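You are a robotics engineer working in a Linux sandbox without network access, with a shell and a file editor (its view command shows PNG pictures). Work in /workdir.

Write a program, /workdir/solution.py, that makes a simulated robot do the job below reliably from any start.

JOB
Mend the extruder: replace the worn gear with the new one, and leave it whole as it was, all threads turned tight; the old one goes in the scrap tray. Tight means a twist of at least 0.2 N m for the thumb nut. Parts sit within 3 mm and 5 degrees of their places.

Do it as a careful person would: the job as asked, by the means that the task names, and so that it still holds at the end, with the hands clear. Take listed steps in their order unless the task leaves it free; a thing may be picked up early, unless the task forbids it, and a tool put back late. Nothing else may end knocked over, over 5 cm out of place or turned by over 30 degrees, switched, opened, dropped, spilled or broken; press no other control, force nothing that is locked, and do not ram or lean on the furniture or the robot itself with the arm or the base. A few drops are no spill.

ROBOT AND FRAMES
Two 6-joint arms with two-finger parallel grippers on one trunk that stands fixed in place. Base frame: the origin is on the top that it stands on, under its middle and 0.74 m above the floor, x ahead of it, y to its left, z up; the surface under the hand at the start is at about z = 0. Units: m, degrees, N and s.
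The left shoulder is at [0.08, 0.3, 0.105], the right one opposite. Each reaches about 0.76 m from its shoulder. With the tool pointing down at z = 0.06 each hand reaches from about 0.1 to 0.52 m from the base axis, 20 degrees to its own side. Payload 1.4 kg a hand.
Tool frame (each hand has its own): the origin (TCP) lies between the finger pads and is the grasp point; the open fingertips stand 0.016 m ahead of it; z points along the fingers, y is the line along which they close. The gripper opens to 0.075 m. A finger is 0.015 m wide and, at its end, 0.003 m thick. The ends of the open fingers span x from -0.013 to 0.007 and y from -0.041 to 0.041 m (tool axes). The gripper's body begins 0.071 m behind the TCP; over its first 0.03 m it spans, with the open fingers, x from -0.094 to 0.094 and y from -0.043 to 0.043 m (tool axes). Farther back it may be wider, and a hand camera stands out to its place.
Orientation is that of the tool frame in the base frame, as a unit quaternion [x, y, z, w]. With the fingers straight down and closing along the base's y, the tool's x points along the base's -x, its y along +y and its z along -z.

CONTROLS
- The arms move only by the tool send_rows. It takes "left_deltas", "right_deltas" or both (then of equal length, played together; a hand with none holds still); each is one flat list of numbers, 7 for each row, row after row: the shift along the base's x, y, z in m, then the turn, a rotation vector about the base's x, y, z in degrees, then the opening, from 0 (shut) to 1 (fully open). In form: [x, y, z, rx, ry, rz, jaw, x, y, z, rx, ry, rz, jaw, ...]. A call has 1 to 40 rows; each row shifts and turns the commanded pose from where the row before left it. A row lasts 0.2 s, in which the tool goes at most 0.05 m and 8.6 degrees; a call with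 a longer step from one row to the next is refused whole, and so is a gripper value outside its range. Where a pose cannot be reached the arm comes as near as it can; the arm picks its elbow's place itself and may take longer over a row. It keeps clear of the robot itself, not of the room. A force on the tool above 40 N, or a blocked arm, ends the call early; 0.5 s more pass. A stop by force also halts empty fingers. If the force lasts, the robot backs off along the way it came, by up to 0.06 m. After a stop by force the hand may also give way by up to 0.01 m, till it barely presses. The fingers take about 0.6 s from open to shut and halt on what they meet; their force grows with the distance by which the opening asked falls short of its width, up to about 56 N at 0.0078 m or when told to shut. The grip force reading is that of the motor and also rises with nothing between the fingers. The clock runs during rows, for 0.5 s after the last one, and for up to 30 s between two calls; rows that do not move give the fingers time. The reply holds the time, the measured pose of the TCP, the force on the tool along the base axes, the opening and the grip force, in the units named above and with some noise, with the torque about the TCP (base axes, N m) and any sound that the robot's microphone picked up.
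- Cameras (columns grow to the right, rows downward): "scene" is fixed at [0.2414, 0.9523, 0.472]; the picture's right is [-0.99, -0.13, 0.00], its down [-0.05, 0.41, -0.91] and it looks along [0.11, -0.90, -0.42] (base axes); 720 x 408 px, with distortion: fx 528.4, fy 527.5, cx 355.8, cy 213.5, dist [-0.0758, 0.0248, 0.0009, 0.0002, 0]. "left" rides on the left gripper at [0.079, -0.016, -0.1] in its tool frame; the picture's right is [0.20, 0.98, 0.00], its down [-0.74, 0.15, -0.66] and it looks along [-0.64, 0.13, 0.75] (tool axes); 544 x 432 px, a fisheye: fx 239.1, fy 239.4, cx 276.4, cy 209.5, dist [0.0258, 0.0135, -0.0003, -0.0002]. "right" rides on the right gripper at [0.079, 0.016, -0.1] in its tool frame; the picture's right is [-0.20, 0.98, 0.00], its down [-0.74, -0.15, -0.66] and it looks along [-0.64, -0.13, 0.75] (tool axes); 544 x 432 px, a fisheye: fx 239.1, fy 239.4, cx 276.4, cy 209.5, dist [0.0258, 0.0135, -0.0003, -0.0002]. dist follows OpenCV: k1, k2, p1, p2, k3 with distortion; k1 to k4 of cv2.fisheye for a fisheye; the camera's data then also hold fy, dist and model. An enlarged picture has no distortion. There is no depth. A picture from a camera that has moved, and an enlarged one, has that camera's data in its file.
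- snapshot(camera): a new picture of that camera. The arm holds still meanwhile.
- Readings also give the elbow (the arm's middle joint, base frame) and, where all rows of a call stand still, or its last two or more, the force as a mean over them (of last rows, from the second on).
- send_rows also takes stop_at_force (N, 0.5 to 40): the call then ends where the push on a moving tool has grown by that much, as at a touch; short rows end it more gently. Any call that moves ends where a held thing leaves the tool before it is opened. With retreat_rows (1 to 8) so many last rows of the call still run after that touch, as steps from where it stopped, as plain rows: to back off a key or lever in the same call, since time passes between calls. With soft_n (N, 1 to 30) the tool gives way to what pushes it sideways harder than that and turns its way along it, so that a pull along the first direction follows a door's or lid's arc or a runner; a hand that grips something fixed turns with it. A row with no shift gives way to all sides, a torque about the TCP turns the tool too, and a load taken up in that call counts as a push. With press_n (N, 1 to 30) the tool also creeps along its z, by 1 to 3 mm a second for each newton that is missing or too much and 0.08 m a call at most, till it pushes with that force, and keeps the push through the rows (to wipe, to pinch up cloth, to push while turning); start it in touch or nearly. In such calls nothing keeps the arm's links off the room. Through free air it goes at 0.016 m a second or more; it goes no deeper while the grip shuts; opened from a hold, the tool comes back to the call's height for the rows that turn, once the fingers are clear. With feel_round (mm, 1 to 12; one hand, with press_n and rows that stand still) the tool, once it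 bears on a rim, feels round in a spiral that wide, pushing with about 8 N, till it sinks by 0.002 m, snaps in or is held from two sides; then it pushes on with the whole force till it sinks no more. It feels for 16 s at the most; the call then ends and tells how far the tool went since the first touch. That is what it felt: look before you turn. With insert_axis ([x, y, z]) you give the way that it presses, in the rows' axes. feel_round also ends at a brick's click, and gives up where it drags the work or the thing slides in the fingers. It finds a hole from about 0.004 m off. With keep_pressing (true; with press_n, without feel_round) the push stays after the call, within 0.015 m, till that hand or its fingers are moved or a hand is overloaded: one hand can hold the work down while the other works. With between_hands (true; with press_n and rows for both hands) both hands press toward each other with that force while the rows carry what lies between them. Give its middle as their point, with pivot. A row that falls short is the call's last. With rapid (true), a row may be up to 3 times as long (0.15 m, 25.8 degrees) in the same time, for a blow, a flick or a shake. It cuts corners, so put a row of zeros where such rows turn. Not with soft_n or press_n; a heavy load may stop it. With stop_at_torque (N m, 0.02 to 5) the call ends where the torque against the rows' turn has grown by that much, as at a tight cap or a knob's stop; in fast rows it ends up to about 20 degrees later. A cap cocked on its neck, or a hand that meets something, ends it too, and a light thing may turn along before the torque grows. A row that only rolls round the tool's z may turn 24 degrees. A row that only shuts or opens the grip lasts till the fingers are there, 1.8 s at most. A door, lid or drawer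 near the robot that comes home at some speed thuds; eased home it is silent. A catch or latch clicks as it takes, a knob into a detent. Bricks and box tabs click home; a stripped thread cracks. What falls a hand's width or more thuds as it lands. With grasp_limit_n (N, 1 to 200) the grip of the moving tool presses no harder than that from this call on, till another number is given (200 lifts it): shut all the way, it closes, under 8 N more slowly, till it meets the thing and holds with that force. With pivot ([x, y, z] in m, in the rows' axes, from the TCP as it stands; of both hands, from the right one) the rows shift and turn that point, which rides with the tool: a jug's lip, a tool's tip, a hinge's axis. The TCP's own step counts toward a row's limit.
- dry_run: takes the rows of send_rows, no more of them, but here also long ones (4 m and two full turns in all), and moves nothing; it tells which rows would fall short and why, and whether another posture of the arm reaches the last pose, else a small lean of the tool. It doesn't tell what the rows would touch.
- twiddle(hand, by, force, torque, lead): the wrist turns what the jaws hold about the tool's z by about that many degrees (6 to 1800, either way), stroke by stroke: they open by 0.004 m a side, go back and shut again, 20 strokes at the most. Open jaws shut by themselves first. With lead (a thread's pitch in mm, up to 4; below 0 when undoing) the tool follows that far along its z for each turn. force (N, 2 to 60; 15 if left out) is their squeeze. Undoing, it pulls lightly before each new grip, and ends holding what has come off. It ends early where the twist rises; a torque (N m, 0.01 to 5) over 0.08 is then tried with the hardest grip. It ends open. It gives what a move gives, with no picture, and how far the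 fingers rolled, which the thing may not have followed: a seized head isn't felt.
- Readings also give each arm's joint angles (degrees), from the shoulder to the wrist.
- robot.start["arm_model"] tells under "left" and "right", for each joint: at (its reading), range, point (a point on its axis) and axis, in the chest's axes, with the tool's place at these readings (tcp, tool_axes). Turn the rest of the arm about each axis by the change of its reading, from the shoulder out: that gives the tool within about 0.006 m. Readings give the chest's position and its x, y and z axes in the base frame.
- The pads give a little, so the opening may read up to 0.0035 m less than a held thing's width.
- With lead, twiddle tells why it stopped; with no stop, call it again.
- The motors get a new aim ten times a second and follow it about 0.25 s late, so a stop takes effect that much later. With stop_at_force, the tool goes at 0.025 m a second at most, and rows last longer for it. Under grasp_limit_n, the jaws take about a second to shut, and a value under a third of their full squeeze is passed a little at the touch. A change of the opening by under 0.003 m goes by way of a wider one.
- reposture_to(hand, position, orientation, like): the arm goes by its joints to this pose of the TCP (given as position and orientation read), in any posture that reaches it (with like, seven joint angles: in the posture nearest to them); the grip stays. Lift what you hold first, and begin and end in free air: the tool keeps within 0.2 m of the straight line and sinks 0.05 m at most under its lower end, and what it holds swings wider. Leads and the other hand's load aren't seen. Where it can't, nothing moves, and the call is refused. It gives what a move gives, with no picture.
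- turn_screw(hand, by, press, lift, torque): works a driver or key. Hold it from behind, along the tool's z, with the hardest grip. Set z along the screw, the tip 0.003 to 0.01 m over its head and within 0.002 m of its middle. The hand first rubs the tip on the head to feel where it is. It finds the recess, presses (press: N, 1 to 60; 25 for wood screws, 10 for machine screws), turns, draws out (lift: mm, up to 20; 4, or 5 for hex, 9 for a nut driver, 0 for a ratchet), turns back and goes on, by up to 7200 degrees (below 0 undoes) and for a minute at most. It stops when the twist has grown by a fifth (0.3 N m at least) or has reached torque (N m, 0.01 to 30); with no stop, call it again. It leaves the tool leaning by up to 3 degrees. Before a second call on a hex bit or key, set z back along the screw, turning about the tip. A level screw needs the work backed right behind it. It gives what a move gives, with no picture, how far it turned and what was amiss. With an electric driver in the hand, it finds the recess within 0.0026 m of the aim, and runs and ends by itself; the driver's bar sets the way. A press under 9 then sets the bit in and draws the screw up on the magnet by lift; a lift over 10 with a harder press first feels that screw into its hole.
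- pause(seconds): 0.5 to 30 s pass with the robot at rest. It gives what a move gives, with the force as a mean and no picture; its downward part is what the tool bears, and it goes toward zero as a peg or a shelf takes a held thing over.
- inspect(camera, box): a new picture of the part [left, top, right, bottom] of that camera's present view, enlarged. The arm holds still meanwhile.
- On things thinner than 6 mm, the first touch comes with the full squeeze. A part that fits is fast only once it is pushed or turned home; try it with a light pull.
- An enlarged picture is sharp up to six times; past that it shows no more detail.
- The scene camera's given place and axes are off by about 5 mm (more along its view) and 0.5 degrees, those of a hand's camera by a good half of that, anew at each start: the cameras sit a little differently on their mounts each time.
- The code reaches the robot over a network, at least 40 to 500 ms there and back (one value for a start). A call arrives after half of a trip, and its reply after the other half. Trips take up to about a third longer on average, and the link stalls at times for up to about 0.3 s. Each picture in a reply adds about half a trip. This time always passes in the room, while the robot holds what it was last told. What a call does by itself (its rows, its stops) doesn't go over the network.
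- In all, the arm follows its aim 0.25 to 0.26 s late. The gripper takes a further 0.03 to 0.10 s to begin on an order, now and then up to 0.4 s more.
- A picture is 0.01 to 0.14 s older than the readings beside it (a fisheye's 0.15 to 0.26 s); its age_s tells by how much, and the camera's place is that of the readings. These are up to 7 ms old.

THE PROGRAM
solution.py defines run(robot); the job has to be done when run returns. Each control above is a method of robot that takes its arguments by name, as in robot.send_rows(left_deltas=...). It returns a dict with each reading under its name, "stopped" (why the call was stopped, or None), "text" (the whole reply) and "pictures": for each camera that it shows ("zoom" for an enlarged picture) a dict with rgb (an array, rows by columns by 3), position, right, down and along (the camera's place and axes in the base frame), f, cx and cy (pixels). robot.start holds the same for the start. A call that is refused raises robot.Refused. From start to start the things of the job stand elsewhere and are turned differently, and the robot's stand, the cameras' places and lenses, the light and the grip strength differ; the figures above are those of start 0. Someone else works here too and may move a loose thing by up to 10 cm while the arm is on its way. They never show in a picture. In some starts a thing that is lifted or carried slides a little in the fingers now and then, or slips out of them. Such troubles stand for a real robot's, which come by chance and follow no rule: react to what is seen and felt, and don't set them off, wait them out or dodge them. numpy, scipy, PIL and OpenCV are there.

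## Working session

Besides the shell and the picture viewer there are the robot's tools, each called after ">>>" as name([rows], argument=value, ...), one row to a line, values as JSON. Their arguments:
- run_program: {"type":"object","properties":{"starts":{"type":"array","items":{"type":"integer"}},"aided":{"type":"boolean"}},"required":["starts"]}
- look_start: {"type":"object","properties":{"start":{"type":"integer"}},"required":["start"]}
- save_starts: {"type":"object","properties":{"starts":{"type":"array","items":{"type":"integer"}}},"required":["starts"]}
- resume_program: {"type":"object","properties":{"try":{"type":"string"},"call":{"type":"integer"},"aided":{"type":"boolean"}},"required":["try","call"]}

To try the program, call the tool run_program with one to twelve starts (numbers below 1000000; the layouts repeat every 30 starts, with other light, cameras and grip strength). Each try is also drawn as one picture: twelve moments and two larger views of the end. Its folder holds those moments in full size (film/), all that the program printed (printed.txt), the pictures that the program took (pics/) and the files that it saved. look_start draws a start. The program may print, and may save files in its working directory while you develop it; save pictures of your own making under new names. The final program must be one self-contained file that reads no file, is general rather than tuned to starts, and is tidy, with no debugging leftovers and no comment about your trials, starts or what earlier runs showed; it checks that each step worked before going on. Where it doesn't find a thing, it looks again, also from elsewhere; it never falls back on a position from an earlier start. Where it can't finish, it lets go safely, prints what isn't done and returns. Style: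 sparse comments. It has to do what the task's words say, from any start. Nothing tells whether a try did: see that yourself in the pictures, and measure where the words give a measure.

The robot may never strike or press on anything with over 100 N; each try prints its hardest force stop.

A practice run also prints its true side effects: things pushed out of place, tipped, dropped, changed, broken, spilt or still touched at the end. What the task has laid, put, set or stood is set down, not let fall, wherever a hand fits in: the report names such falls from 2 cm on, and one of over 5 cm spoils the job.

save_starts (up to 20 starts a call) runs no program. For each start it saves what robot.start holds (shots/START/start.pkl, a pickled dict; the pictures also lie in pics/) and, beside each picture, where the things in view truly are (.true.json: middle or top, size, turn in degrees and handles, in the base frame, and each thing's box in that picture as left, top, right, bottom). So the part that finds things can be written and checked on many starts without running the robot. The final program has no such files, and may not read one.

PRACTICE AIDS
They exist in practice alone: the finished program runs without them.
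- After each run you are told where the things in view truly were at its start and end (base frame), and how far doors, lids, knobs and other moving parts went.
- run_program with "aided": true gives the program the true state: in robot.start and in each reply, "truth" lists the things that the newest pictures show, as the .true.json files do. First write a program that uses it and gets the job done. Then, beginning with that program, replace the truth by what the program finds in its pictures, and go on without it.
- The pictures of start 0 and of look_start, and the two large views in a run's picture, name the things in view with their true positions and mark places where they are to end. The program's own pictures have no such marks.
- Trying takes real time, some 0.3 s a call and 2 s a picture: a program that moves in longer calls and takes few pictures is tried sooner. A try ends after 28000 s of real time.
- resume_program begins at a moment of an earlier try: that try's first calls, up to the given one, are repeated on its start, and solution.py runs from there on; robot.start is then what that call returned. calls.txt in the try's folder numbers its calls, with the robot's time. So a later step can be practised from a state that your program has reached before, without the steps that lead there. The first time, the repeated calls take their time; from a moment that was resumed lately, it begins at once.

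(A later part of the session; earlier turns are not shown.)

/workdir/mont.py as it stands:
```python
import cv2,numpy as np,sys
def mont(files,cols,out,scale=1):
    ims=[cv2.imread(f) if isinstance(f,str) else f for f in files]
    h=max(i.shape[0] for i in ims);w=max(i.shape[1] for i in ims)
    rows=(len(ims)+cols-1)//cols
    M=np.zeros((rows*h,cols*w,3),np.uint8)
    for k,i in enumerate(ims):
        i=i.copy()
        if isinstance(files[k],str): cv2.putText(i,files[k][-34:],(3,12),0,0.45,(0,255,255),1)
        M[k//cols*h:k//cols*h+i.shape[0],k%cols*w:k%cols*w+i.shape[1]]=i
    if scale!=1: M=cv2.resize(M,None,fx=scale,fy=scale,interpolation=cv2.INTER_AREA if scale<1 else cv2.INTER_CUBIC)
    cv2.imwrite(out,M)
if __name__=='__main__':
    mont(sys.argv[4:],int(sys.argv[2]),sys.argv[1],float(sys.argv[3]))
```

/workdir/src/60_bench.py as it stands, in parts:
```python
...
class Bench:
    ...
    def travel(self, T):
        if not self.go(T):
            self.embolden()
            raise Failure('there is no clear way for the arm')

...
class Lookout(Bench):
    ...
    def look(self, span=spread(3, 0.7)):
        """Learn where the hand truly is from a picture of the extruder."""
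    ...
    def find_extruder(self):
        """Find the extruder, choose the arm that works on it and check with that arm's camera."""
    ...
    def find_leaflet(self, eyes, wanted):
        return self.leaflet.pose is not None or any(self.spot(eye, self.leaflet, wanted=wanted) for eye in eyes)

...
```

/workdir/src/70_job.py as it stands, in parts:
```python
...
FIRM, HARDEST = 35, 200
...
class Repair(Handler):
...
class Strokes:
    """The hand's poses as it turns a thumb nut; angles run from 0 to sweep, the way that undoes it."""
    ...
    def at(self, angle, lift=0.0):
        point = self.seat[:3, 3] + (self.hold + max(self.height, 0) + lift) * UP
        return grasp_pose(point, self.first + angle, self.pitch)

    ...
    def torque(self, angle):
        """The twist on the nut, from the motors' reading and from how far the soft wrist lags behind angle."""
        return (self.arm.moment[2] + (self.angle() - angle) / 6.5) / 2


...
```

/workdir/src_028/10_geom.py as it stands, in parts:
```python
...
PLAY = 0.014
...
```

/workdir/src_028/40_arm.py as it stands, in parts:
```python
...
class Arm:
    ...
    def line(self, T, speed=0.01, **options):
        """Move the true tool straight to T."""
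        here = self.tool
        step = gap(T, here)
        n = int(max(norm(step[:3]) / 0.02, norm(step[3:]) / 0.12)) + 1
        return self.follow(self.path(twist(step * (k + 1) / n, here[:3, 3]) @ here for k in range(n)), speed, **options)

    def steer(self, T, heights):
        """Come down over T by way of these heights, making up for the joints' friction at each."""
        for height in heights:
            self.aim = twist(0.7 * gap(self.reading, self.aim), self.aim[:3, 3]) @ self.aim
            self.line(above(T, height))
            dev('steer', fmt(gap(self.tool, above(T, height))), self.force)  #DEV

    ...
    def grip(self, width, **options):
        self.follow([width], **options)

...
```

>>> run_program(starts=[1050,1081,1113,1144,1175,1206,1238,1269,1300,1331,1364,1395])

```text
start 1050: the program ran to its end; ended at 795 s after 364 calls; force stops 0; side effects: none; picture: runs/029_start1050/film.png
truly, at the start (base frame, m): idler bearing middle [0.308, 0.167, 0.049], turned -135.0 degrees; new gear middle [0.356, 0.325, 0.011], turned 90.0 degrees; extruder cover middle [0.318, 0.177, 0.066], turned -135.0 degrees; thumb nut middle [0.346, 0.205, 0.079], turned -135.0 degrees; thumb nut middle [0.29, 0.148, 0.079], turned -135.0 degrees; scrap tray top [0.431, 0.176, 0.004], turned -116.0 degrees; filament reel middle [0.255, -0.396, 0.033], turned -135.0 degrees; scrap tray middle [0.431, 0.176, 0.015], turned -116.0 degrees; leaflet middle [0.578, -0.023, 0.133], turned -135.0 degrees
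truly, at the end (base frame, m): idler bearing middle [0.308, 0.167, 0.049], turned -135.0 degrees; new gear middle [0.327, 0.185, 0.049], turned -79.0 degrees; extruder cover middle [0.318, 0.176, 0.066], turned -135.0 degrees; thumb nut middle [0.346, 0.205, 0.079], turned 41.0 degrees; thumb nut middle [0.29, 0.148, 0.079], turned 43.0 degrees; worn gear middle [0.43, 0.175, 0.015], turned 59.0 degrees; scrap tray top [0.431, 0.176, 0.004], turned -116.0 degrees; filament reel middle [0.255, -0.396, 0.033], turned -135.0 degrees; scrap tray middle [0.431, 0.176, 0.015], turned -116.0 degrees; leaflet middle [0.578, -0.023, 0.133], turned -135.0 degrees
Trying again: the new gear is not where it was.
The extruder is mended.

start 1081: the program ran to its end; ended at 944 s after 375 calls; force stops 0; side effects: none; picture: runs/029_start1081/film.png
truly, at the start (base frame, m): new gear middle [0.285, 0.2, 0.011], turned -117.0 degrees; extruder cover middle [0.354, 0.141, 0.066], turned -135.0 degrees; thumb nut middle [0.382, 0.17, 0.079], turned -135.0 degrees; thumb nut middle [0.325, 0.113, 0.079], turned -135.0 degrees; worn gear middle [0.362, 0.15, 0.049], turned -135.0 degrees; scrap tray top [0.53, 0.276, 0.004], turned -135.0 degrees; scrap tray middle [0.53, 0.276, 0.015], turned -135.0 degrees; filament reel middle [0.29, -0.431, 0.033], turned -135.0 degrees; leaflet middle [0.585, 0.004, 0.133], turned -128.0 degrees
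truly, at the end (base frame, m): idler bearing middle [0.344, 0.132, 0.049], turned -135.0 degrees; new gear middle [0.362, 0.15, 0.049], turned 71.0 degrees; extruder cover middle [0.353, 0.141, 0.066], turned -135.0 degrees; thumb nut middle [0.382, 0.17, 0.079], turned 42.0 degrees; thumb nut middle [0.325, 0.113, 0.079], turned 38.0 degrees; worn gear middle [0.534, 0.276, 0.015], turned 165.0 degrees; scrap tray middle [0.531, 0.276, 0.015], turned -135.0 degrees; filament reel middle [0.29, -0.431, 0.033], turned -135.0 degrees; leaflet middle [0.585, 0.004, 0.133], turned -128.0 degrees
Trying again: the arm was stopped (stopped in row 9 (left hand): the held thing left the tool; the commanded pose is now the measured one).
The extruder is mended.

start 1113: the program ran to its end; ended at 909 s after 384 calls; force stops 0; side effects: none; picture: runs/029_start1113/film.png
truly, at the start (base frame, m): idler bearing middle [0.344, 0.132, 0.049], turned -135.0 degrees; new gear middle [0.424, 0.227, 0.011], turned 143.0 degrees; extruder cover middle [0.354, 0.141, 0.066], turned -135.0 degrees; thumb nut middle [0.382, 0.17, 0.079], turned -135.0 degrees; thumb nut middle [0.325, 0.113, 0.079], turned -135.0 degrees; worn gear middle [0.362, 0.15, 0.049], turned -135.0 degrees; scrap tray top [0.53, 0.276, 0.004], turned -135.0 degrees; scrap tray middle [0.53, 0.276, 0.015], turned -135.0 degrees; filament reel middle [0.29, -0.431, 0.033], turned -135.0 degrees; leaflet middle [0.636, 0.017, 0.133], turned -134.0 degrees
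truly, at the end (base frame, m): idler bearing middle [0.344, 0.132, 0.049], turned -135.0 degrees; new gear middle [0.362, 0.15, 0.049], turned -8.0 degrees; extruder cover middle [0.354, 0.141, 0.066], turned -135.0 degrees; thumb nut middle [0.382, 0.17, 0.079], turned 38.0 degrees; thumb nut middle [0.325, 0.113, 0.079], turned 48.0 degrees; worn gear middle [0.532, 0.276, 0.015], turned 165.0 degrees; scrap tray top [0.531, 0.276, 0.004], turned -135.0 degrees; scrap tray middle [0.531, 0.276, 0.015], turned -135.0 degrees; filament reel middle [0.29, -0.431, 0.033], turned -135.0 degrees; leaflet middle [0.636, 0.017, 0.133], turned -134.0 degrees
Trying again: the cover has left the fingers.
Trying again: the arm was stopped (stopped in row 10 (left hand): the held thing left the tool; the commanded pose is now the measured one).
The extruder is mended.

start 1144: the program ran to its end; ended at 852 s after 350 calls; force stops 0; side effects: none; picture: runs/029_start1144/film.png
truly, at the start (base frame, m): new gear middle [0.322, 0.038, 0.011], turned -103.0 degrees; extruder cover middle [0.389, 0.177, 0.066], turned -135.0 degrees; thumb nut middle [0.417, 0.205, 0.079], turned -135.0 degrees; thumb nut middle [0.361, 0.148, 0.079], turned -135.0 degrees; worn gear middle [0.397, 0.185, 0.049], turned -135.0 degrees; scrap tray top [0.566, 0.311, 0.004], turned -135.0 degrees; filament reel middle [0.325, -0.396, 0.033], turned -135.0 degrees; scrap tray middle [0.566, 0.311, 0.015], turned -135.0 degrees; leaflet middle [0.533, -0.032, 0.133], turned -143.0 degrees
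truly, at the end (base frame, m): new gear middle [0.398, 0.186, 0.049], turned -177.0 degrees; extruder cover middle [0.389, 0.176, 0.066], turned -135.0 degrees; thumb nut middle [0.417, 0.205, 0.079], turned 45.0 degrees; thumb nut middle [0.361, 0.148, 0.079], turned 40.0 degrees; worn gear middle [0.574, 0.31, 0.015], turned -180.0 degrees; scrap tray top [0.566, 0.311, 0.004], turned -135.0 degrees; filament reel middle [0.325, -0.396, 0.033], turned -135.0 degrees; scrap tray middle [0.566, 0.311, 0.015], turned -135.0 degrees; leaflet middle [0.533, -0.032, 0.133], turned -143.0 degrees
The extruder is mended.

start 1175: the program ran to its end; ended at 916 s after 355 calls; force stops 0; side effects: none; picture: runs/029_start1175/film.png
truly, at the start (base frame, m): new gear middle [0.278, 0.192, 0.011], turned 124.0 degrees; extruder cover middle [0.389, 0.177, 0.066], turned -135.0 degrees; thumb nut middle [0.417, 0.205, 0.079], turned -135.0 degrees; thumb nut middle [0.361, 0.148, 0.079], turned -135.0 degrees; worn gear middle [0.397, 0.185, 0.049], turned -135.0 degrees; scrap tray top [0.566, 0.311, 0.004], turned -135.0 degrees; filament reel middle [0.325, -0.396, 0.033], turned -135.0 degrees; scrap tray middle [0.566, 0.311, 0.015], turned -135.0 degrees; leaflet middle [0.583, -0.036, 0.133], turned -151.0 degrees
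truly, at the end (base frame, m): new gear middle [0.398, 0.185, 0.049], turned 80.0 degrees; extruder cover middle [0.389, 0.176, 0.066], turned -135.0 degrees; thumb nut middle [0.417, 0.205, 0.079], turned 47.0 degrees; thumb nut middle [0.361, 0.148, 0.079], turned 43.0 degrees; scrap tray top [0.566, 0.311, 0.004], turned -135.0 degrees; filament reel middle [0.325, -0.396, 0.033], turned -135.0 degrees; scrap tray middle [0.566, 0.311, 0.015], turned -135.0 degrees; leaflet middle [0.583, -0.036, 0.133], turned -151.0 degrees
The extruder is mended.

start 1206: the program ran to its end; ended at 866 s after 349 calls; force stops 0; side effects: none; picture: runs/029_start1206/film.png
truly, at the start (base frame, m): new gear middle [0.133, 0.009, 0.011], turned 132.0 degrees; extruder cover middle [0.283, 0.071, 0.066], turned -135.0 degrees; thumb nut middle [0.311, 0.099, 0.079], turned -135.0 degrees; thumb nut middle [0.255, 0.042, 0.079], turned -135.0 degrees; worn gear middle [0.291, 0.079, 0.049], turned -135.0 degrees; scrap tray top [0.388, 0.144, 0.004], turned 101.0 degrees; scrap tray middle [0.388, 0.144, 0.015], turned 101.0 degrees; filament reel middle [0.219, -0.502, 0.033], turned -135.0 degrees; leaflet middle [0.608, -0.105, 0.133], turned -142.0 degrees
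truly, at the end (base frame, m): new gear middle [0.291, 0.079, 0.049], turned 72.0 degrees; extruder cover middle [0.284, 0.071, 0.066], turned -135.0 degrees; thumb nut middle [0.311, 0.099, 0.079], turned 39.0 degrees; thumb nut middle [0.255, 0.042, 0.079], turned 41.0 degrees; worn gear middle [0.389, 0.142, 0.015], turned -75.0 degrees; scrap tray top [0.388, 0.144, 0.004], turned 101.0 degrees; scrap tray middle [0.388, 0.144, 0.015], turned 101.0 degrees; filament reel middle [0.219, -0.502, 0.033], turned -135.0 degrees; leaflet middle [0.608, -0.105, 0.133], turned -142.0 degrees
The extruder is mended.

start 1238: the program ran to its end; ended at 902 s after 370 calls; force stops 0; side effects: none; picture: runs/029_start1238/film.png
truly, at the start (base frame, m): idler bearing middle [0.25, 0.286, 0.049], turned -90.0 degrees; new gear middle [0.342, 0.137, 0.011], turned 104.0 degrees; extruder cover middle [0.25, 0.3, 0.066], turned -90.0 degrees; thumb nut middle [0.25, 0.34, 0.079], turned -90.0 degrees; thumb nut middle [0.25, 0.26, 0.079], turned -90.0 degrees; scrap tray top [0.211, 0.419, 0.004], turned -145.0 degrees; leaflet middle [0.585, 0.4, 0.133], turned -82.0 degrees; scrap tray middle [0.211, 0.419, 0.015], turned -145.0 degrees; filament reel middle [0.61, -0.15, 0.033], turned -90.0 degrees
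truly, at the end (base frame, m): new gear middle [0.25, 0.312, 0.049], turned 57.0 degrees; extruder cover middle [0.249, 0.3, 0.066], turned -90.0 degrees; thumb nut middle [0.25, 0.34, 0.079], turned 87.0 degrees; thumb nut middle [0.25, 0.26, 0.079], turned 84.0 degrees; worn gear middle [0.211, 0.421, 0.015], turned 60.0 degrees; scrap tray top [0.211, 0.419, 0.004], turned -145.0 degrees; leaflet middle [0.585, 0.4, 0.133], turned -82.0 degrees; scrap tray middle [0.211, 0.419, 0.015], turned -145.0 degrees; filament reel middle [0.61, -0.15, 0.033], turned -90.0 degrees
The extruder is mended.

start 1269: the program ran to its end; ended at 783 s after 352 calls; force stops 0; side effects: none; picture: runs/029_start1269/film.png
truly, at the start (base frame, m): new gear middle [0.443, -0.09, 0.011], turned 15.0 degrees; extruder cover middle [0.424, -0.212, 0.066], turned -45.0 degrees; thumb nut middle [0.396, -0.184, 0.079], turned -45.0 degrees; thumb nut middle [0.453, -0.24, 0.079], turned -45.0 degrees; worn gear middle [0.416, -0.204, 0.049], turned -45.0 degrees; scrap tray top [0.29, -0.035, 0.004], turned -45.0 degrees; filament reel middle [0.361, 0.361, 0.033], turned -45.0 degrees; scrap tray middle [0.29, -0.035, 0.015], turned -45.0 degrees; leaflet middle [0.619, -0.013, 0.133], turned -34.0 degrees; small spool middle [0.481, 0.354, 0.527], turned -45.0 degrees
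truly, at the end (base frame, m): new gear middle [0.416, -0.204, 0.049], turned 29.0 degrees; extruder cover middle [0.425, -0.212, 0.066], turned -45.0 degrees; thumb nut middle [0.396, -0.184, 0.079], turned 134.0 degrees; thumb nut middle [0.453, -0.24, 0.079], turned 130.0 degrees; worn gear middle [0.29, -0.035, 0.015], turned 135.0 degrees; scrap tray top [0.29, -0.035, 0.004], turned -45.0 degrees; filament reel middle [0.361, 0.361, 0.033], turned -45.0 degrees; scrap tray middle [0.29, -0.035, 0.015], turned -45.0 degrees; leaflet middle [0.619, -0.013, 0.133], turned -34.0 degrees; small spool middle [0.481, 0.354, 0.527], turned -45.0 degrees
The extruder is mended.

start 1300: the program ran to its end; ended at 813 s after 353 calls; force stops 0; side effects: none; picture: runs/029_start1300/film.png
truly, at the start (base frame, m): new gear middle [0.237, -0.208, 0.011], turned -164.0 degrees; extruder cover middle [0.424, -0.212, 0.066], turned -45.0 degrees; thumb nut middle [0.396, -0.184, 0.079], turned -45.0 degrees; thumb nut middle [0.453, -0.24, 0.079], turned -45.0 degrees; worn gear middle [0.416, -0.204, 0.049], turned -45.0 degrees; scrap tray top [0.29, -0.035, 0.004], turned -45.0 degrees; filament reel middle [0.361, 0.361, 0.033], turned -45.0 degrees; leaflet middle [0.532, 0.038, 0.133], turned -38.0 degrees; scrap tray middle [0.29, -0.035, 0.015], turned -45.0 degrees; small spool middle [0.481, 0.354, 0.527], turned -45.0 degrees
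truly, at the end (base frame, m): new gear middle [0.416, -0.204, 0.049], turned 136.0 degrees; extruder cover middle [0.424, -0.212, 0.066], turned -45.0 degrees; thumb nut middle [0.396, -0.184, 0.079], turned 127.0 degrees; thumb nut middle [0.453, -0.24, 0.079], turned 130.0 degrees; worn gear middle [0.29, -0.035, 0.015], turned 134.0 degrees; scrap tray top [0.29, -0.035, 0.004], turned -45.0 degrees; filament reel middle [0.361, 0.361, 0.033], turned -45.0 degrees; leaflet middle [0.532, 0.038, 0.133], turned -38.0 degrees; scrap tray middle [0.29, -0.035, 0.015], turned -45.0 degrees; small spool middle [0.481, 0.354, 0.527], turned -45.0 degrees
The extruder is mended.

start 1331: the program ran to its end; ended at 863 s after 362 calls; force stops 0; side effects: none; picture: runs/029_start1331/film.png
truly, at the start (base frame, m): new gear middle [0.277, 0.08, 0.011], turned 106.0 degrees; extruder cover middle [0.318, 0.177, 0.066], turned -135.0 degrees; thumb nut middle [0.346, 0.205, 0.079], turned -135.0 degrees; thumb nut middle [0.29, 0.148, 0.079], turned -135.0 degrees; worn gear middle [0.327, 0.185, 0.049], turned -135.0 degrees; scrap tray top [0.495, 0.311, 0.004], turned -135.0 degrees; filament reel middle [0.255, -0.396, 0.033], turned -135.0 degrees; scrap tray middle [0.495, 0.311, 0.015], turned -135.0 degrees; leaflet middle [0.616, 0.005, 0.133], turned -134.0 degrees
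truly, at the end (base frame, m): new gear middle [0.327, 0.185, 0.049], turned 33.0 degrees; extruder cover middle [0.319, 0.176, 0.066], turned -135.0 degrees; thumb nut middle [0.346, 0.205, 0.079], turned 41.0 degrees; thumb nut middle [0.29, 0.148, 0.079], turned 33.0 degrees; worn gear middle [0.496, 0.311, 0.015], turned 29.0 degrees; scrap tray top [0.495, 0.311, 0.004], turned -135.0 degrees; filament reel middle [0.255, -0.396, 0.033], turned -135.0 degrees; scrap tray middle [0.495, 0.311, 0.015], turned -135.0 degrees; leaflet middle [0.616, 0.005, 0.133], turned -134.0 degrees
The extruder is mended.

start 1364: the program ran to its end; ended at 827 s after 349 calls; force stops 0; side effects: none; picture: runs/029_start1364/film.png
truly, at the start (base frame, m): idler bearing middle [0.379, 0.167, 0.049], turned -135.0 degrees; new gear middle [0.24, 0.116, 0.011], turned -137.0 degrees; extruder cover middle [0.389, 0.177, 0.066], turned -135.0 degrees; thumb nut middle [0.417, 0.205, 0.079], turned -135.0 degrees; thumb nut middle [0.361, 0.148, 0.079], turned -135.0 degrees; worn gear middle [0.397, 0.185, 0.049], turned -135.0 degrees; scrap tray top [0.566, 0.311, 0.004], turned -135.0 degrees; filament reel middle [0.325, -0.396, 0.033], turned -135.0 degrees; scrap tray middle [0.566, 0.311, 0.015], turned -135.0 degrees; leaflet middle [0.576, -0.054, 0.133], turned -151.0 degrees
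truly, at the end (base frame, m): idler bearing middle [0.379, 0.167, 0.049], turned -135.0 degrees; new gear middle [0.398, 0.185, 0.049], turned 133.0 degrees; extruder cover middle [0.389, 0.178, 0.066], turned -135.0 degrees; thumb nut middle [0.417, 0.205, 0.079], turned 48.0 degrees; thumb nut middle [0.361, 0.148, 0.079], turned 42.0 degrees; worn gear middle [0.583, 0.317, 0.015], turned 180.0 degrees; scrap tray top [0.566, 0.311, 0.004], turned -135.0 degrees; filament reel middle [0.325, -0.396, 0.033], turned -135.0 degrees; scrap tray middle [0.566, 0.311, 0.015], turned -135.0 degrees; leaflet middle [0.576, -0.054, 0.133], turned -151.0 degrees
The extruder is mended.

start 1395: the program ran to its end; ended at 810 s after 353 calls; force stops 0; side effects: none; picture: runs/029_start1395/film.png
truly, at the start (base frame, m): new gear middle [0.276, 0.012, 0.011], turned -88.0 degrees; extruder cover middle [0.354, 0.141, 0.066], turned -135.0 degrees; thumb nut middle [0.382, 0.17, 0.079], turned -135.0 degrees; thumb nut middle [0.325, 0.113, 0.079], turned -135.0 degrees; worn gear middle [0.362, 0.15, 0.049], turned -135.0 degrees; scrap tray top [0.53, 0.276, 0.004], turned -135.0 degrees; scrap tray middle [0.53, 0.276, 0.015], turned -135.0 degrees; filament reel middle [0.29, -0.431, 0.033], turned -135.0 degrees; leaflet middle [0.537, -0.044, 0.133], turned -138.0 degrees
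truly, at the end (base frame, m): new gear middle [0.362, 0.15, 0.049], turned -163.0 degrees; extruder cover middle [0.354, 0.141, 0.066], turned -135.0 degrees; thumb nut middle [0.382, 0.17, 0.079], turned 39.0 degrees; thumb nut middle [0.325, 0.113, 0.079], turned 50.0 degrees; worn gear middle [0.531, 0.275, 0.015], turned 45.0 degrees; scrap tray top [0.53, 0.276, 0.004], turned -135.0 degrees; scrap tray middle [0.53, 0.276, 0.015], turned -135.0 degrees; filament reel middle [0.29, -0.431, 0.033], turned -135.0 degrees; leaflet middle [0.537, -0.044, 0.133], turned -138.0 degrees
The extruder is mended.
```

```bash
cd /workdir && python3 mont.py v/a.jpg 6 0.5 $(ls runs/029_start1175/pics/*.png | tail -37 | head -6)
```

```text
(no output)
```

View /workdir/v/a.jpg

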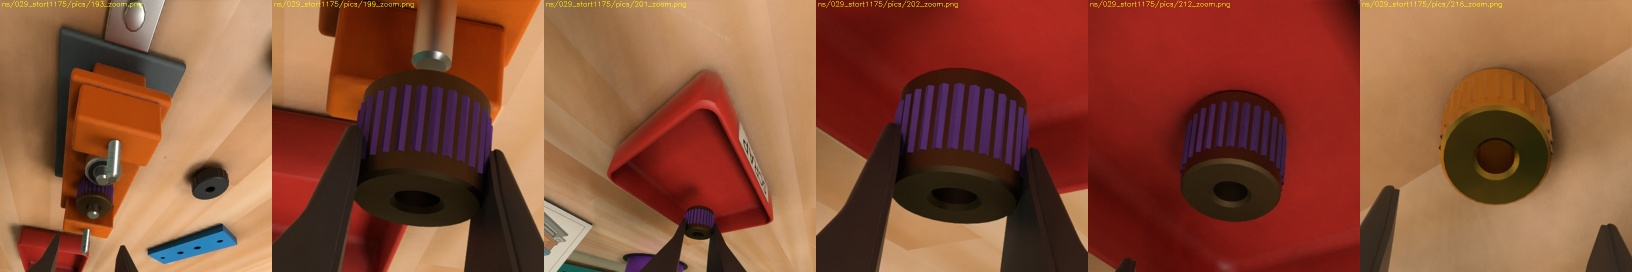

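>>> run_program(starts=[1426,1457,1488,1519,1552,1589,500022,731541,918275,264020,407185,853696])

```text
start 1426: the program ran to its end; ended at 806 s after 352 calls; force stops 0; side effects: none; picture: runs/030_start1426/film.png
truly, at the start (base frame, m): new gear middle [0.319, -0.281, 0.011], turned 125.0 degrees; extruder cover middle [0.424, -0.212, 0.066], turned -45.0 degrees; thumb nut middle [0.396, -0.184, 0.079], turned -45.0 degrees; thumb nut middle [0.453, -0.24, 0.079], turned -45.0 degrees; scrap tray top [0.29, -0.035, 0.004], turned -45.0 degrees; filament reel middle [0.361, 0.361, 0.033], turned -45.0 degrees; scrap tray middle [0.29, -0.035, 0.015], turned -45.0 degrees; leaflet middle [0.682, -0.078, 0.133], turned -55.0 degrees; small spool middle [0.481, 0.354, 0.527], turned -45.0 degrees; small spool middle [0.361, 0.474, 0.527], turned -45.0 degrees
truly, at the end (base frame, m): new gear middle [0.416, -0.203, 0.049], turned 80.0 degrees; extruder cover middle [0.424, -0.212, 0.066], turned -45.0 degrees; thumb nut middle [0.396, -0.184, 0.079], turned -8.0 degrees; thumb nut middle [0.453, -0.24, 0.079], turned 130.0 degrees; worn gear middle [0.29, -0.033, 0.015], turned 135.0 degrees; scrap tray top [0.29, -0.035, 0.004], turned -45.0 degrees; filament reel middle [0.361, 0.361, 0.033], turned -45.0 degrees; scrap tray middle [0.29, -0.035, 0.015], turned -45.0 degrees; leaflet middle [0.682, -0.078, 0.133], turned -55.0 degrees; small spool middle [0.481, 0.354, 0.527], turned -45.0 degrees; small spool middle [0.361, 0.474, 0.527], turned -45.0 degrees
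The extruder is mended.

start 1457: the program ran to its end; ended at 774 s after 350 calls; force stops 0; side effects: none; picture: runs/030_start1457/film.png
truly, at the start (base frame, m): idler bearing middle [0.273, 0.061, 0.049], turned -135.0 degrees; new gear middle [0.161, 0.077, 0.011], turned 6.0 degrees; extruder cover middle [0.283, 0.071, 0.066], turned -135.0 degrees; thumb nut middle [0.311, 0.099, 0.079], turned -135.0 degrees; thumb nut middle [0.255, 0.042, 0.079], turned -135.0 degrees; worn gear middle [0.291, 0.079, 0.049], turned -135.0 degrees; scrap tray top [0.46, 0.205, 0.004], turned -135.0 degrees; scrap tray middle [0.46, 0.205, 0.015], turned -135.0 degrees; filament reel middle [0.219, -0.502, 0.033], turned -135.0 degrees; leaflet middle [0.559, -0.062, 0.133], turned -125.0 degrees
truly, at the end (base frame, m): idler bearing middle [0.273, 0.061, 0.049], turned -135.0 degrees; new gear middle [0.292, 0.079, 0.049], turned -54.0 degrees; extruder cover middle [0.283, 0.072, 0.066], turned -135.0 degrees; thumb nut middle [0.311, 0.099, 0.079], turned 51.0 degrees; thumb nut middle [0.255, 0.042, 0.079], turned 37.0 degrees; worn gear middle [0.46, 0.204, 0.015], turned 45.0 degrees; scrap tray top [0.46, 0.205, 0.004], turned -135.0 degrees; scrap tray middle [0.46, 0.205, 0.015], turned -135.0 degrees; filament reel middle [0.219, -0.502, 0.033], turned -135.0 degrees; leaflet middle [0.559, -0.062, 0.133], turned -125.0 degrees
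The extruder is mended.

start 1488: the program ran to its end; ended at 758 s after 348 calls; force stops 0; side effects: none; picture: runs/030_start1488/film.png
truly, at the start (base frame, m): new gear middle [0.323, 0.03, 0.011], turned -136.0 degrees; extruder cover middle [0.354, 0.141, 0.066], turned -135.0 degrees; thumb nut middle [0.382, 0.17, 0.079], turned -135.0 degrees; thumb nut middle [0.325, 0.113, 0.079], turned -135.0 degrees; worn gear middle [0.362, 0.15, 0.049], turned -135.0 degrees; scrap tray top [0.53, 0.276, 0.004], turned -135.0 degrees; scrap tray middle [0.53, 0.276, 0.015], turned -135.0 degrees; filament reel middle [0.29, -0.431, 0.033], turned -135.0 degrees; leaflet middle [0.57, -0.046, 0.133], turned -124.0 degrees
truly, at the end (base frame, m): extruder cover middle [0.354, 0.141, 0.066], turned -135.0 degrees; thumb nut middle [0.382, 0.17, 0.079], turned 44.0 degrees; thumb nut middle [0.325, 0.113, 0.079], turned 42.0 degrees; worn gear middle [0.532, 0.275, 0.015], turned 44.0 degrees; scrap tray top [0.53, 0.276, 0.004], turned -135.0 degrees; scrap tray middle [0.53, 0.276, 0.015], turned -135.0 degrees; filament reel middle [0.29, -0.431, 0.033], turned -135.0 degrees; leaflet middle [0.57, -0.046, 0.133], turned -124.0 degrees
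The extruder is mended.

start 1519: the program ran to its end; ended at 920 s after 353 calls; force stops 0; side effects: none; picture: runs/030_start1519/film.png
truly, at the start (base frame, m): new gear middle [0.172, -0.044, 0.011], turned -73.0 degrees; extruder cover middle [0.283, -0.071, 0.066], turned -45.0 degrees; thumb nut middle [0.255, -0.042, 0.079], turned -45.0 degrees; thumb nut middle [0.311, -0.099, 0.079], turned -45.0 degrees; scrap tray top [0.382, -0.016, 0.004], turned -78.0 degrees; filament reel middle [0.219, 0.502, 0.033], turned -45.0 degrees; scrap tray middle [0.382, -0.016, 0.015], turned -78.0 degrees; leaflet middle [0.535, 0.139, 0.133], turned -41.0 degrees
truly, at the end (base frame, m): new gear middle [0.274, -0.062, 0.049], turned 168.0 degrees; extruder cover middle [0.283, -0.071, 0.066], turned -45.0 degrees; thumb nut middle [0.255, -0.042, 0.079], turned 129.0 degrees; thumb nut middle [0.311, -0.099, 0.079], turned 130.0 degrees; worn gear middle [0.382, -0.014, 0.015], turned 104.0 degrees; scrap tray top [0.382, -0.016, 0.004], turned -78.0 degrees; filament reel middle [0.219, 0.502, 0.033], turned -45.0 degrees; scrap tray middle [0.382, -0.016, 0.015], turned -78.0 degrees; leaflet middle [0.535, 0.139, 0.133], turned -41.0 degrees
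The extruder is mended.

start 1552: the program ran to its end; ended at 850 s after 355 calls; force stops 0; side effects: none; picture: runs/030_start1552/film.png
truly, at the start (base frame, m): new gear middle [0.351, -0.205, 0.011], turned -73.0 degrees; extruder cover middle [0.283, -0.071, 0.066], turned -45.0 degrees; thumb nut middle [0.255, -0.042, 0.079], turned -45.0 degrees; thumb nut middle [0.311, -0.099, 0.079], turned -45.0 degrees; scrap tray top [0.178, -0.001, 0.004], turned 76.0 degrees; filament reel middle [0.219, 0.502, 0.033], turned -45.0 degrees; leaflet middle [0.542, 0.111, 0.133], turned -35.0 degrees; scrap tray middle [0.178, -0.001, 0.015], turned 76.0 degrees
truly, at the end (base frame, m): new gear middle [0.275, -0.062, 0.049], turned -127.0 degrees; extruder cover middle [0.283, -0.07, 0.066], turned -45.0 degrees; thumb nut middle [0.255, -0.042, 0.079], turned 118.0 degrees; thumb nut middle [0.311, -0.099, 0.079], turned 118.0 degrees; worn gear middle [0.177, -0.001, 0.015], turned 75.0 degrees; scrap tray top [0.178, -0.002, 0.004], turned 76.0 degrees; filament reel middle [0.219, 0.502, 0.033], turned -45.0 degrees; leaflet middle [0.542, 0.111, 0.133], turned -35.0 degrees; scrap tray middle [0.178, -0.002, 0.015], turned 76.0 degrees
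Trying again: the arm was stopped (stopped in row 35 (right hand): the held thing left the tool; the commanded pose is now the measured one).
The extruder is mended.

start 1589: the program ran to its end; ended at 873 s after 363 calls; force stops 0; side effects: none; picture: runs/030_start1589/film.png
truly, at the start (base frame, m): new gear middle [0.498, -0.324, 0.011], turned 78.0 degrees; extruder cover middle [0.424, -0.212, 0.066], turned -45.0 degrees; thumb nut middle [0.396, -0.184, 0.079], turned -45.0 degrees; thumb nut middle [0.453, -0.24, 0.079], turned -45.0 degrees; worn gear middle [0.416, -0.204, 0.049], turned -45.0 degrees; scrap tray top [0.29, -0.035, 0.004], turned -45.0 degrees; filament reel middle [0.361, 0.361, 0.033], turned -45.0 degrees; scrap tray middle [0.29, -0.035, 0.015], turned -45.0 degrees; leaflet middle [0.675, -0.112, 0.133], turned -58.0 degrees; small spool middle [0.481, 0.354, 0.527], turned -45.0 degrees; small spool middle [0.361, 0.474, 0.527], turned -45.0 degrees
truly, at the end (base frame, m): new gear middle [0.415, -0.204, 0.049], turned 124.0 degrees; extruder cover middle [0.424, -0.212, 0.066], turned -45.0 degrees; thumb nut middle [0.396, -0.184, 0.079], turned 139.0 degrees; thumb nut middle [0.453, -0.24, 0.079], turned 132.0 degrees; worn gear middle [0.29, -0.036, 0.015], turned 134.0 degrees; scrap tray top [0.29, -0.035, 0.004], turned -45.0 degrees; filament reel middle [0.361, 0.361, 0.033], turned -45.0 degrees; scrap tray middle [0.29, -0.035, 0.015], turned -45.0 degrees; leaflet middle [0.675, -0.112, 0.133], turned -58.0 degrees; small spool middle [0.481, 0.354, 0.527], turned -45.0 degrees; small spool middle [0.361, 0.474, 0.527], turned -45.0 degrees
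The extruder is mended.

start 500022: the program ran to its end; ended at 819 s after 356 calls; force stops 0; side effects: none; picture: runs/030_start500022/film.png
truly, at the start (base frame, m): idler bearing middle [0.273, 0.061, 0.049], turned -135.0 degrees; new gear middle [0.189, -0.19, 0.011], turned 77.0 degrees; extruder cover middle [0.283, 0.071, 0.066], turned -135.0 degrees; thumb nut middle [0.311, 0.099, 0.079], turned -135.0 degrees; thumb nut middle [0.255, 0.042, 0.079], turned -135.0 degrees; worn gear middle [0.291, 0.079, 0.049], turned -135.0 degrees; scrap tray top [0.46, 0.205, 0.004], turned -135.0 degrees; scrap tray middle [0.46, 0.205, 0.015], turned -135.0 degrees; filament reel middle [0.219, -0.502, 0.033], turned -135.0 degrees; leaflet middle [0.521, -0.129, 0.133], turned -116.0 degrees
truly, at the end (base frame, m): idler bearing middle [0.273, 0.061, 0.049], turned -135.0 degrees; new gear middle [0.291, 0.079, 0.049], turned 31.0 degrees; extruder cover middle [0.283, 0.07, 0.066], turned -135.0 degrees; thumb nut middle [0.311, 0.099, 0.079], turned 41.0 degrees; thumb nut middle [0.255, 0.042, 0.079], turned 42.0 degrees; worn gear middle [0.459, 0.206, 0.015], turned 45.0 degrees; scrap tray top [0.46, 0.205, 0.004], turned -135.0 degrees; scrap tray middle [0.46, 0.205, 0.015], turned -135.0 degrees; filament reel middle [0.219, -0.502, 0.033], turned -135.0 degrees; leaflet middle [0.521, -0.129, 0.133], turned -116.0 degrees
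The extruder is mended.

start 731541: the program ran to its end; ended at 848 s after 351 calls; force stops 0; side effects: none; picture: runs/030_start731541/film.png
truly, at the start (base frame, m): idler bearing middle [0.222, -0.01, 0.049], turned -45.0 degrees; new gear middle [0.421, -0.053, 0.011], turned 102.0 degrees; extruder cover middle [0.212, 0.0, 0.066], turned -45.0 degrees; thumb nut middle [0.184, 0.028, 0.079], turned -45.0 degrees; thumb nut middle [0.24, -0.028, 0.079], turned -45.0 degrees; worn gear middle [0.204, 0.008, 0.049], turned -45.0 degrees; scrap tray top [0.3, 0.071, 0.004], turned 63.0 degrees; leaflet middle [0.389, 0.323, 0.133], turned -52.0 degrees; scrap tray middle [0.3, 0.071, 0.015], turned 63.0 degrees; filament reel middle [0.148, 0.573, 0.033], turned -45.0 degrees
truly, at the end (base frame, m): idler bearing middle [0.222, -0.01, 0.049], turned -45.0 degrees; new gear middle [0.204, 0.009, 0.049], turned 101.0 degrees; extruder cover middle [0.212, 0.0, 0.066], turned -45.0 degrees; thumb nut middle [0.184, 0.028, 0.079], turned 134.0 degrees; thumb nut middle [0.24, -0.028, 0.079], turned 127.0 degrees; worn gear middle [0.286, 0.079, 0.015], turned -31.0 degrees; scrap tray top [0.3, 0.071, 0.004], turned 63.0 degrees; leaflet middle [0.389, 0.323, 0.133], turned -52.0 degrees; scrap tray middle [0.3, 0.071, 0.015], turned 63.0 degrees; filament reel middle [0.148, 0.573, 0.033], turned -45.0 degrees
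The extruder is mended.

start 918275: the program ran to its end; ended at 878 s after 352 calls; force stops 0; side effects: none; picture: runs/030_start918275/film.png
truly, at the start (base frame, m): idler bearing middle [0.379, 0.167, 0.049], turned -135.0 degrees; new gear middle [0.278, 0.192, 0.011], turned 124.0 degrees; extruder cover middle [0.389, 0.177, 0.066], turned -135.0 degrees; thumb nut middle [0.417, 0.205, 0.079], turned -135.0 degrees; thumb nut middle [0.361, 0.148, 0.079], turned -135.0 degrees; worn gear middle [0.397, 0.185, 0.049], turned -135.0 degrees; scrap tray top [0.566, 0.311, 0.004], turned -135.0 degrees; filament reel middle [0.325, -0.396, 0.033], turned -135.0 degrees; scrap tray middle [0.566, 0.311, 0.015], turned -135.0 degrees; leaflet middle [0.583, -0.036, 0.133], turned -151.0 degrees
truly, at the end (base frame, m): idler bearing middle [0.379, 0.167, 0.049], turned -135.0 degrees; new gear middle [0.398, 0.185, 0.049], turned 80.0 degrees; extruder cover middle [0.389, 0.176, 0.066], turned -135.0 degrees; thumb nut middle [0.417, 0.205, 0.079], turned 46.0 degrees; thumb nut middle [0.361, 0.148, 0.079], turned 46.0 degrees; scrap tray top [0.566, 0.311, 0.004], turned -135.0 degrees; filament reel middle [0.325, -0.396, 0.033], turned -135.0 degrees; scrap tray middle [0.566, 0.311, 0.015], turned -135.0 degrees; leaflet middle [0.583, -0.036, 0.133], turned -151.0 degrees
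The extruder is mended.

start 264020: the program ran to its end; ended at 976 s after 391 calls; force stops 0; side effects: none; picture: runs/030_start264020/film.png
truly, at the start (base frame, m): idler bearing middle [0.293, -0.081, 0.049], turned -45.0 degrees; new gear middle [0.326, -0.211, 0.011], turned 34.0 degrees; extruder cover middle [0.283, -0.071, 0.066], turned -45.0 degrees; thumb nut middle [0.255, -0.042, 0.079], turned -45.0 degrees; thumb nut middle [0.311, -0.099, 0.079], turned -45.0 degrees; worn gear middle [0.274, -0.062, 0.049], turned -45.0 degrees; leaflet middle [0.461, 0.073, 0.133], turned -46.0 degrees; filament reel middle [0.219, 0.502, 0.033], turned -45.0 degrees; scrap tray middle [0.215, 0.048, 0.015], turned -147.0 degrees; small spool middle [0.339, 0.495, 0.527], turned -45.0 degrees
truly, at the end (base frame, m): idler bearing middle [0.293, -0.081, 0.049], turned -45.0 degrees; new gear middle [0.275, -0.062, 0.049], turned -43.0 degrees; extruder cover middle [0.283, -0.07, 0.066], turned -45.0 degrees; thumb nut middle [0.255, -0.042, 0.079], turned 145.0 degrees; thumb nut middle [0.311, -0.099, 0.079], turned 127.0 degrees; leaflet middle [0.461, 0.073, 0.133], turned -46.0 degrees; filament reel middle [0.219, 0.502, 0.033], turned -45.0 degrees; scrap tray middle [0.22, 0.062, 0.015], turned -146.0 degrees; small spool middle [0.339, 0.495, 0.527], turned -45.0 degrees
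Trying again: the arm was stopped (stopped in row 13 (right hand): the held thing left the tool; the commanded pose is now the measured one).
Trying again: the cover is not where it was.
The extruder is mended.

start 407185: the program ran to its end; ended at 884 s after 367 calls; force stops 0; side effects: none; picture: runs/030_start407185/film.png
truly, at the start (base frame, m): idler bearing middle [0.336, 0.05, 0.049], turned 180.0 degrees; new gear middle [0.41, 0.227, 0.011], turned 34.0 degrees; extruder cover middle [0.35, 0.05, 0.066], turned -180.0 degrees; thumb nut middle [0.39, 0.05, 0.079], turned -180.0 degrees; thumb nut middle [0.31, 0.05, 0.079], turned -180.0 degrees; worn gear middle [0.362, 0.05, 0.049], turned 180.0 degrees; scrap tray top [0.57, 0.02, 0.004], turned 180.0 degrees; leaflet middle [0.389, -0.171, 0.133], turned 178.0 degrees; scrap tray middle [0.57, 0.02, 0.015], turned 180.0 degrees; filament reel middle [0.8, -0.31, 0.033], turned 180.0 degrees
truly, at the end (base frame, m): idler bearing middle [0.336, 0.05, 0.049], turned 180.0 degrees; new gear middle [0.362, 0.05, 0.049], turned 64.0 degrees; extruder cover middle [0.35, 0.05, 0.066], turned -180.0 degrees; thumb nut middle [0.39, 0.05, 0.079], turned -115.0 degrees; thumb nut middle [0.31, 0.05, 0.079], turned -14.0 degrees; worn gear middle [0.542, 0.019, 0.015], turned 180.0 degrees; scrap tray top [0.571, 0.02, 0.004], turned 180.0 degrees; leaflet middle [0.389, -0.171, 0.133], turned 178.0 degrees; scrap tray middle [0.571, 0.02, 0.015], turned 180.0 degrees; filament reel middle [0.8, -0.31, 0.033], turned 180.0 degrees
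Trying again: the arm was stopped (stopped in row 20 (left hand): the held thing left the tool; the commanded pose is now the measured one).
Trying again: the arm was stopped (stopped in row 9 (left hand): the held thing left the tool; the commanded pose is now the measured one).
Trying again: the second thumb nut is not where it was.
The extruder is mended.

start 853696: the program ran to its end; ended at 857 s after 354 calls; force stops 0; side effects: none; picture: runs/030_start853696/film.png
truly, at the start (base frame, m): new gear middle [0.319, -0.281, 0.011], turned 125.0 degrees; extruder cover middle [0.424, -0.212, 0.066], turned -45.0 degrees; thumb nut middle [0.396, -0.184, 0.079], turned -45.0 degrees; thumb nut middle [0.453, -0.24, 0.079], turned -45.0 degrees; worn gear middle [0.416, -0.204, 0.049], turned -45.0 degrees; scrap tray top [0.29, -0.035, 0.004], turned -45.0 degrees; filament reel middle [0.361, 0.361, 0.033], turned -45.0 degrees; scrap tray middle [0.29, -0.035, 0.015], turned -45.0 degrees; leaflet middle [0.682, -0.078, 0.133], turned -55.0 degrees; small spool middle [0.481, 0.354, 0.527], turned -45.0 degrees; small spool middle [0.361, 0.474, 0.527], turned -45.0 degrees
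truly, at the end (base frame, m): new gear middle [0.416, -0.203, 0.049], turned 81.0 degrees; extruder cover middle [0.424, -0.213, 0.066], turned -45.0 degrees; thumb nut middle [0.396, -0.184, 0.079], turned 128.0 degrees; thumb nut middle [0.453, -0.24, 0.079], turned 130.0 degrees; worn gear middle [0.29, -0.035, 0.015], turned 135.0 degrees; scrap tray top [0.29, -0.035, 0.004], turned -45.0 degrees; filament reel middle [0.361, 0.361, 0.033], turned -45.0 degrees; scrap tray middle [0.29, -0.035, 0.015], turned -45.0 degrees; leaflet middle [0.682, -0.078, 0.133], turned -55.0 degrees; small spool middle [0.481, 0.354, 0.527], turned -45.0 degrees; small spool middle [0.361, 0.474, 0.527], turned -45.0 degrees
The extruder is mended.
```

```bash
cd /workdir && python3 mont.py v/a.jpg 8 0.4 $(ls runs/030_start1488/pics/*.png | tail -28 | head -4) $(ls runs/030_start918275/pics/*.png | tail -36 | head -4); ls runs/030_start264020/pics/*.png | wc -l; python3 mont.py v/b.jpg 11 0.25 $(ls runs/030_start264020/pics/*.png | tail -n +30 | head -55); diff <(sed -n '/^def run/,$p' runs/018_start*/solution.py | head -0) /dev/null; ls -d runs/018*; tail -32 $(ls -d runs/018* | head -1)/solution.py
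```

```text
112
runs/018_start23
        print(nut.name, 'idle', np.round(idle, 2), 'undo', np.round(out, 2))
        arm.grip(nut.width + PLAY); arm.line(s.at(a, 0.03))

import pickle as _pk, time as _tm
class _Logged:
    def __init__(self, robot):
        self._r = robot; self.start = robot.start; self.Refused = robot.Refused
        if 'left' not in self.start['pictures']:
            self.start['pictures'] = {c: robot.snapshot(camera=c)['pictures'][c] for c in ('scene', 'left', 'right')}
        self._log = [('start', {}, self._slim(robot.start))]
    def _slim(self, o):
        o = dict(o)
        if o.get('pictures'):
            o['pictures'] = {k: {a: b for a, b in p.items() if a != 'rgb'} for k, p in o['pictures'].items()}
        return o
    def __getattr__(self, name):
        if name.startswith('__'): raise AttributeError(name)
        f = getattr(self._r, name)
        def g(**kw):
            o = f(**kw)
            self._log.append((name, kw, self._slim(o)))
            return o
        return g
    def _save(self):
        _pk.dump(self._log, open('log.pkl', 'wb'))
_run = run
def run(robot):
    r = _Logged(robot); _R.append(r)
    try:
        _run(r)
    finally:
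        r._save()
```

View /workdir/v/a.jpg

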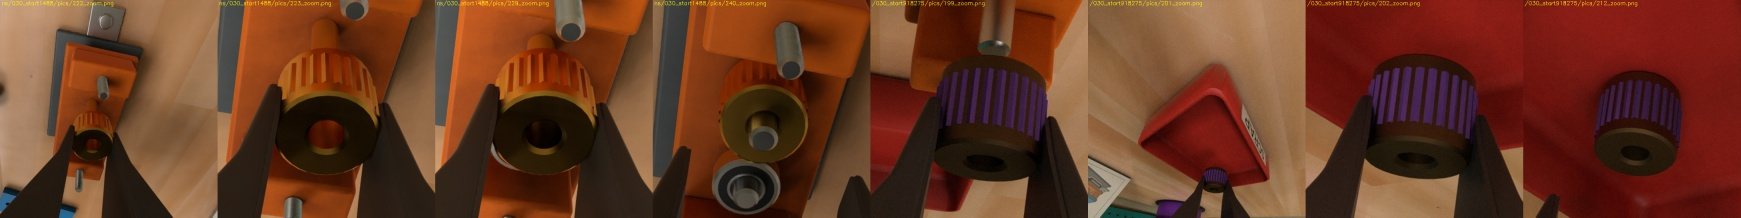

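View /workdir/v/b.jpg

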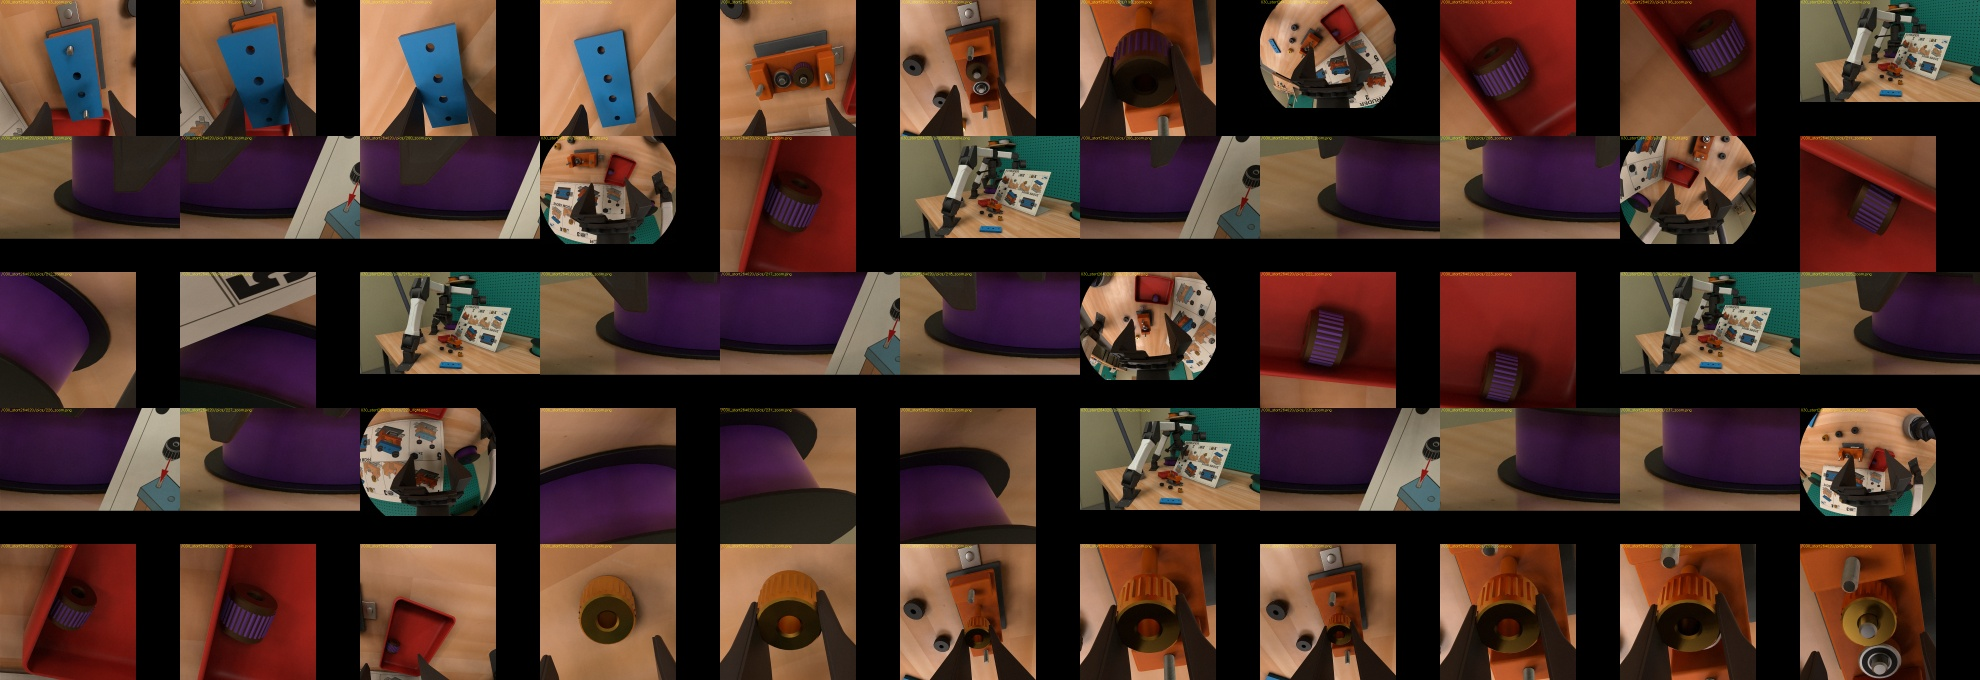

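```bash
cd /workdir && cmp solution.py sol_028.py && grep -v "^_S" ex9.py | cut -c1-200; cat build.sh; tail -2 runs/030_start407185/calls.txt
```

```text
def run(robot):
    job = Repair(robot); dev_restore(job, _S); arm = job.arm
    arm.note(robot.start); arm.aim = arm.reading
    for nut in job.nuts:
        nut.pose, nut.mounted = job.extruder @ nut.seat, True
    for nut in job.nuts:
        s = Strokes(job, nut); mid = s.sweep / 2
        arm.grip(nut.width + PLAY); job.travel(s.at(mid - 30, 0.03)); job.look()
        arm.steer(s.at(mid - 30), (0.015, 0))
        idle = []
        for a in np.arange(mid - 24, mid, 4):
            arm.line(s.at(a)); idle.append(s.torque(a))
        arm.grip(0, grasp_limit_n=HARDEST)
        out = []
        for a in np.arange(mid, mid + 50, 2.5):
            arm.line(s.at(a)); out.append(s.torque(a) - np.median(idle))
        print(nut.name, 'idle', np.round(idle, 2), 'undo', np.round(out, 2))
        arm.grip(nut.width + PLAY); arm.line(s.at(a, 0.03))
#!/bin/bash
cat src/*.py dev_head.py "$@" devlog.py > solution.py; python3 -m py_compile solution.py; date
366 880.0 s send_rows
367 883.9 s send_rows
```

```bash
cd /workdir && cat > ex12.py <<'E'
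def run(robot):
    job = Repair(robot)
    job.find_leaflet([job.overview, *(a.picture for a in job.arms)], 0.82)
    job.find_extruder(); arm = job.arm
    for nut in job.nuts:
        s = Strokes(job, nut); mid = s.sweep / 2
        arm.grip(nut.width + PLAY); job.travel(s.at(mid - 30, 0.03)); job.look()
        arm.steer(s.at(mid - 30), (0.015, 0))
        idle = []
        for a in np.arange(mid - 24, mid, 4):
            arm.line(s.at(a)); idle.append(s.torque(a))
        arm.grip(0, grasp_limit_n=HARDEST)
        out = []
        for a in np.arange(mid, mid + 50, 2.5):
            arm.line(s.at(a)); out.append(s.torque(a) - np.median(idle))
        print(nut.name, 'idle', np.round(idle, 2), 'undo', np.round(out, 2))
        arm.grip(nut.width + PLAY); arm.line(s.at(a, 0.03))
E
./build.sh ex12.py
```

```text
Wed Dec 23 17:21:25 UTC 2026
```

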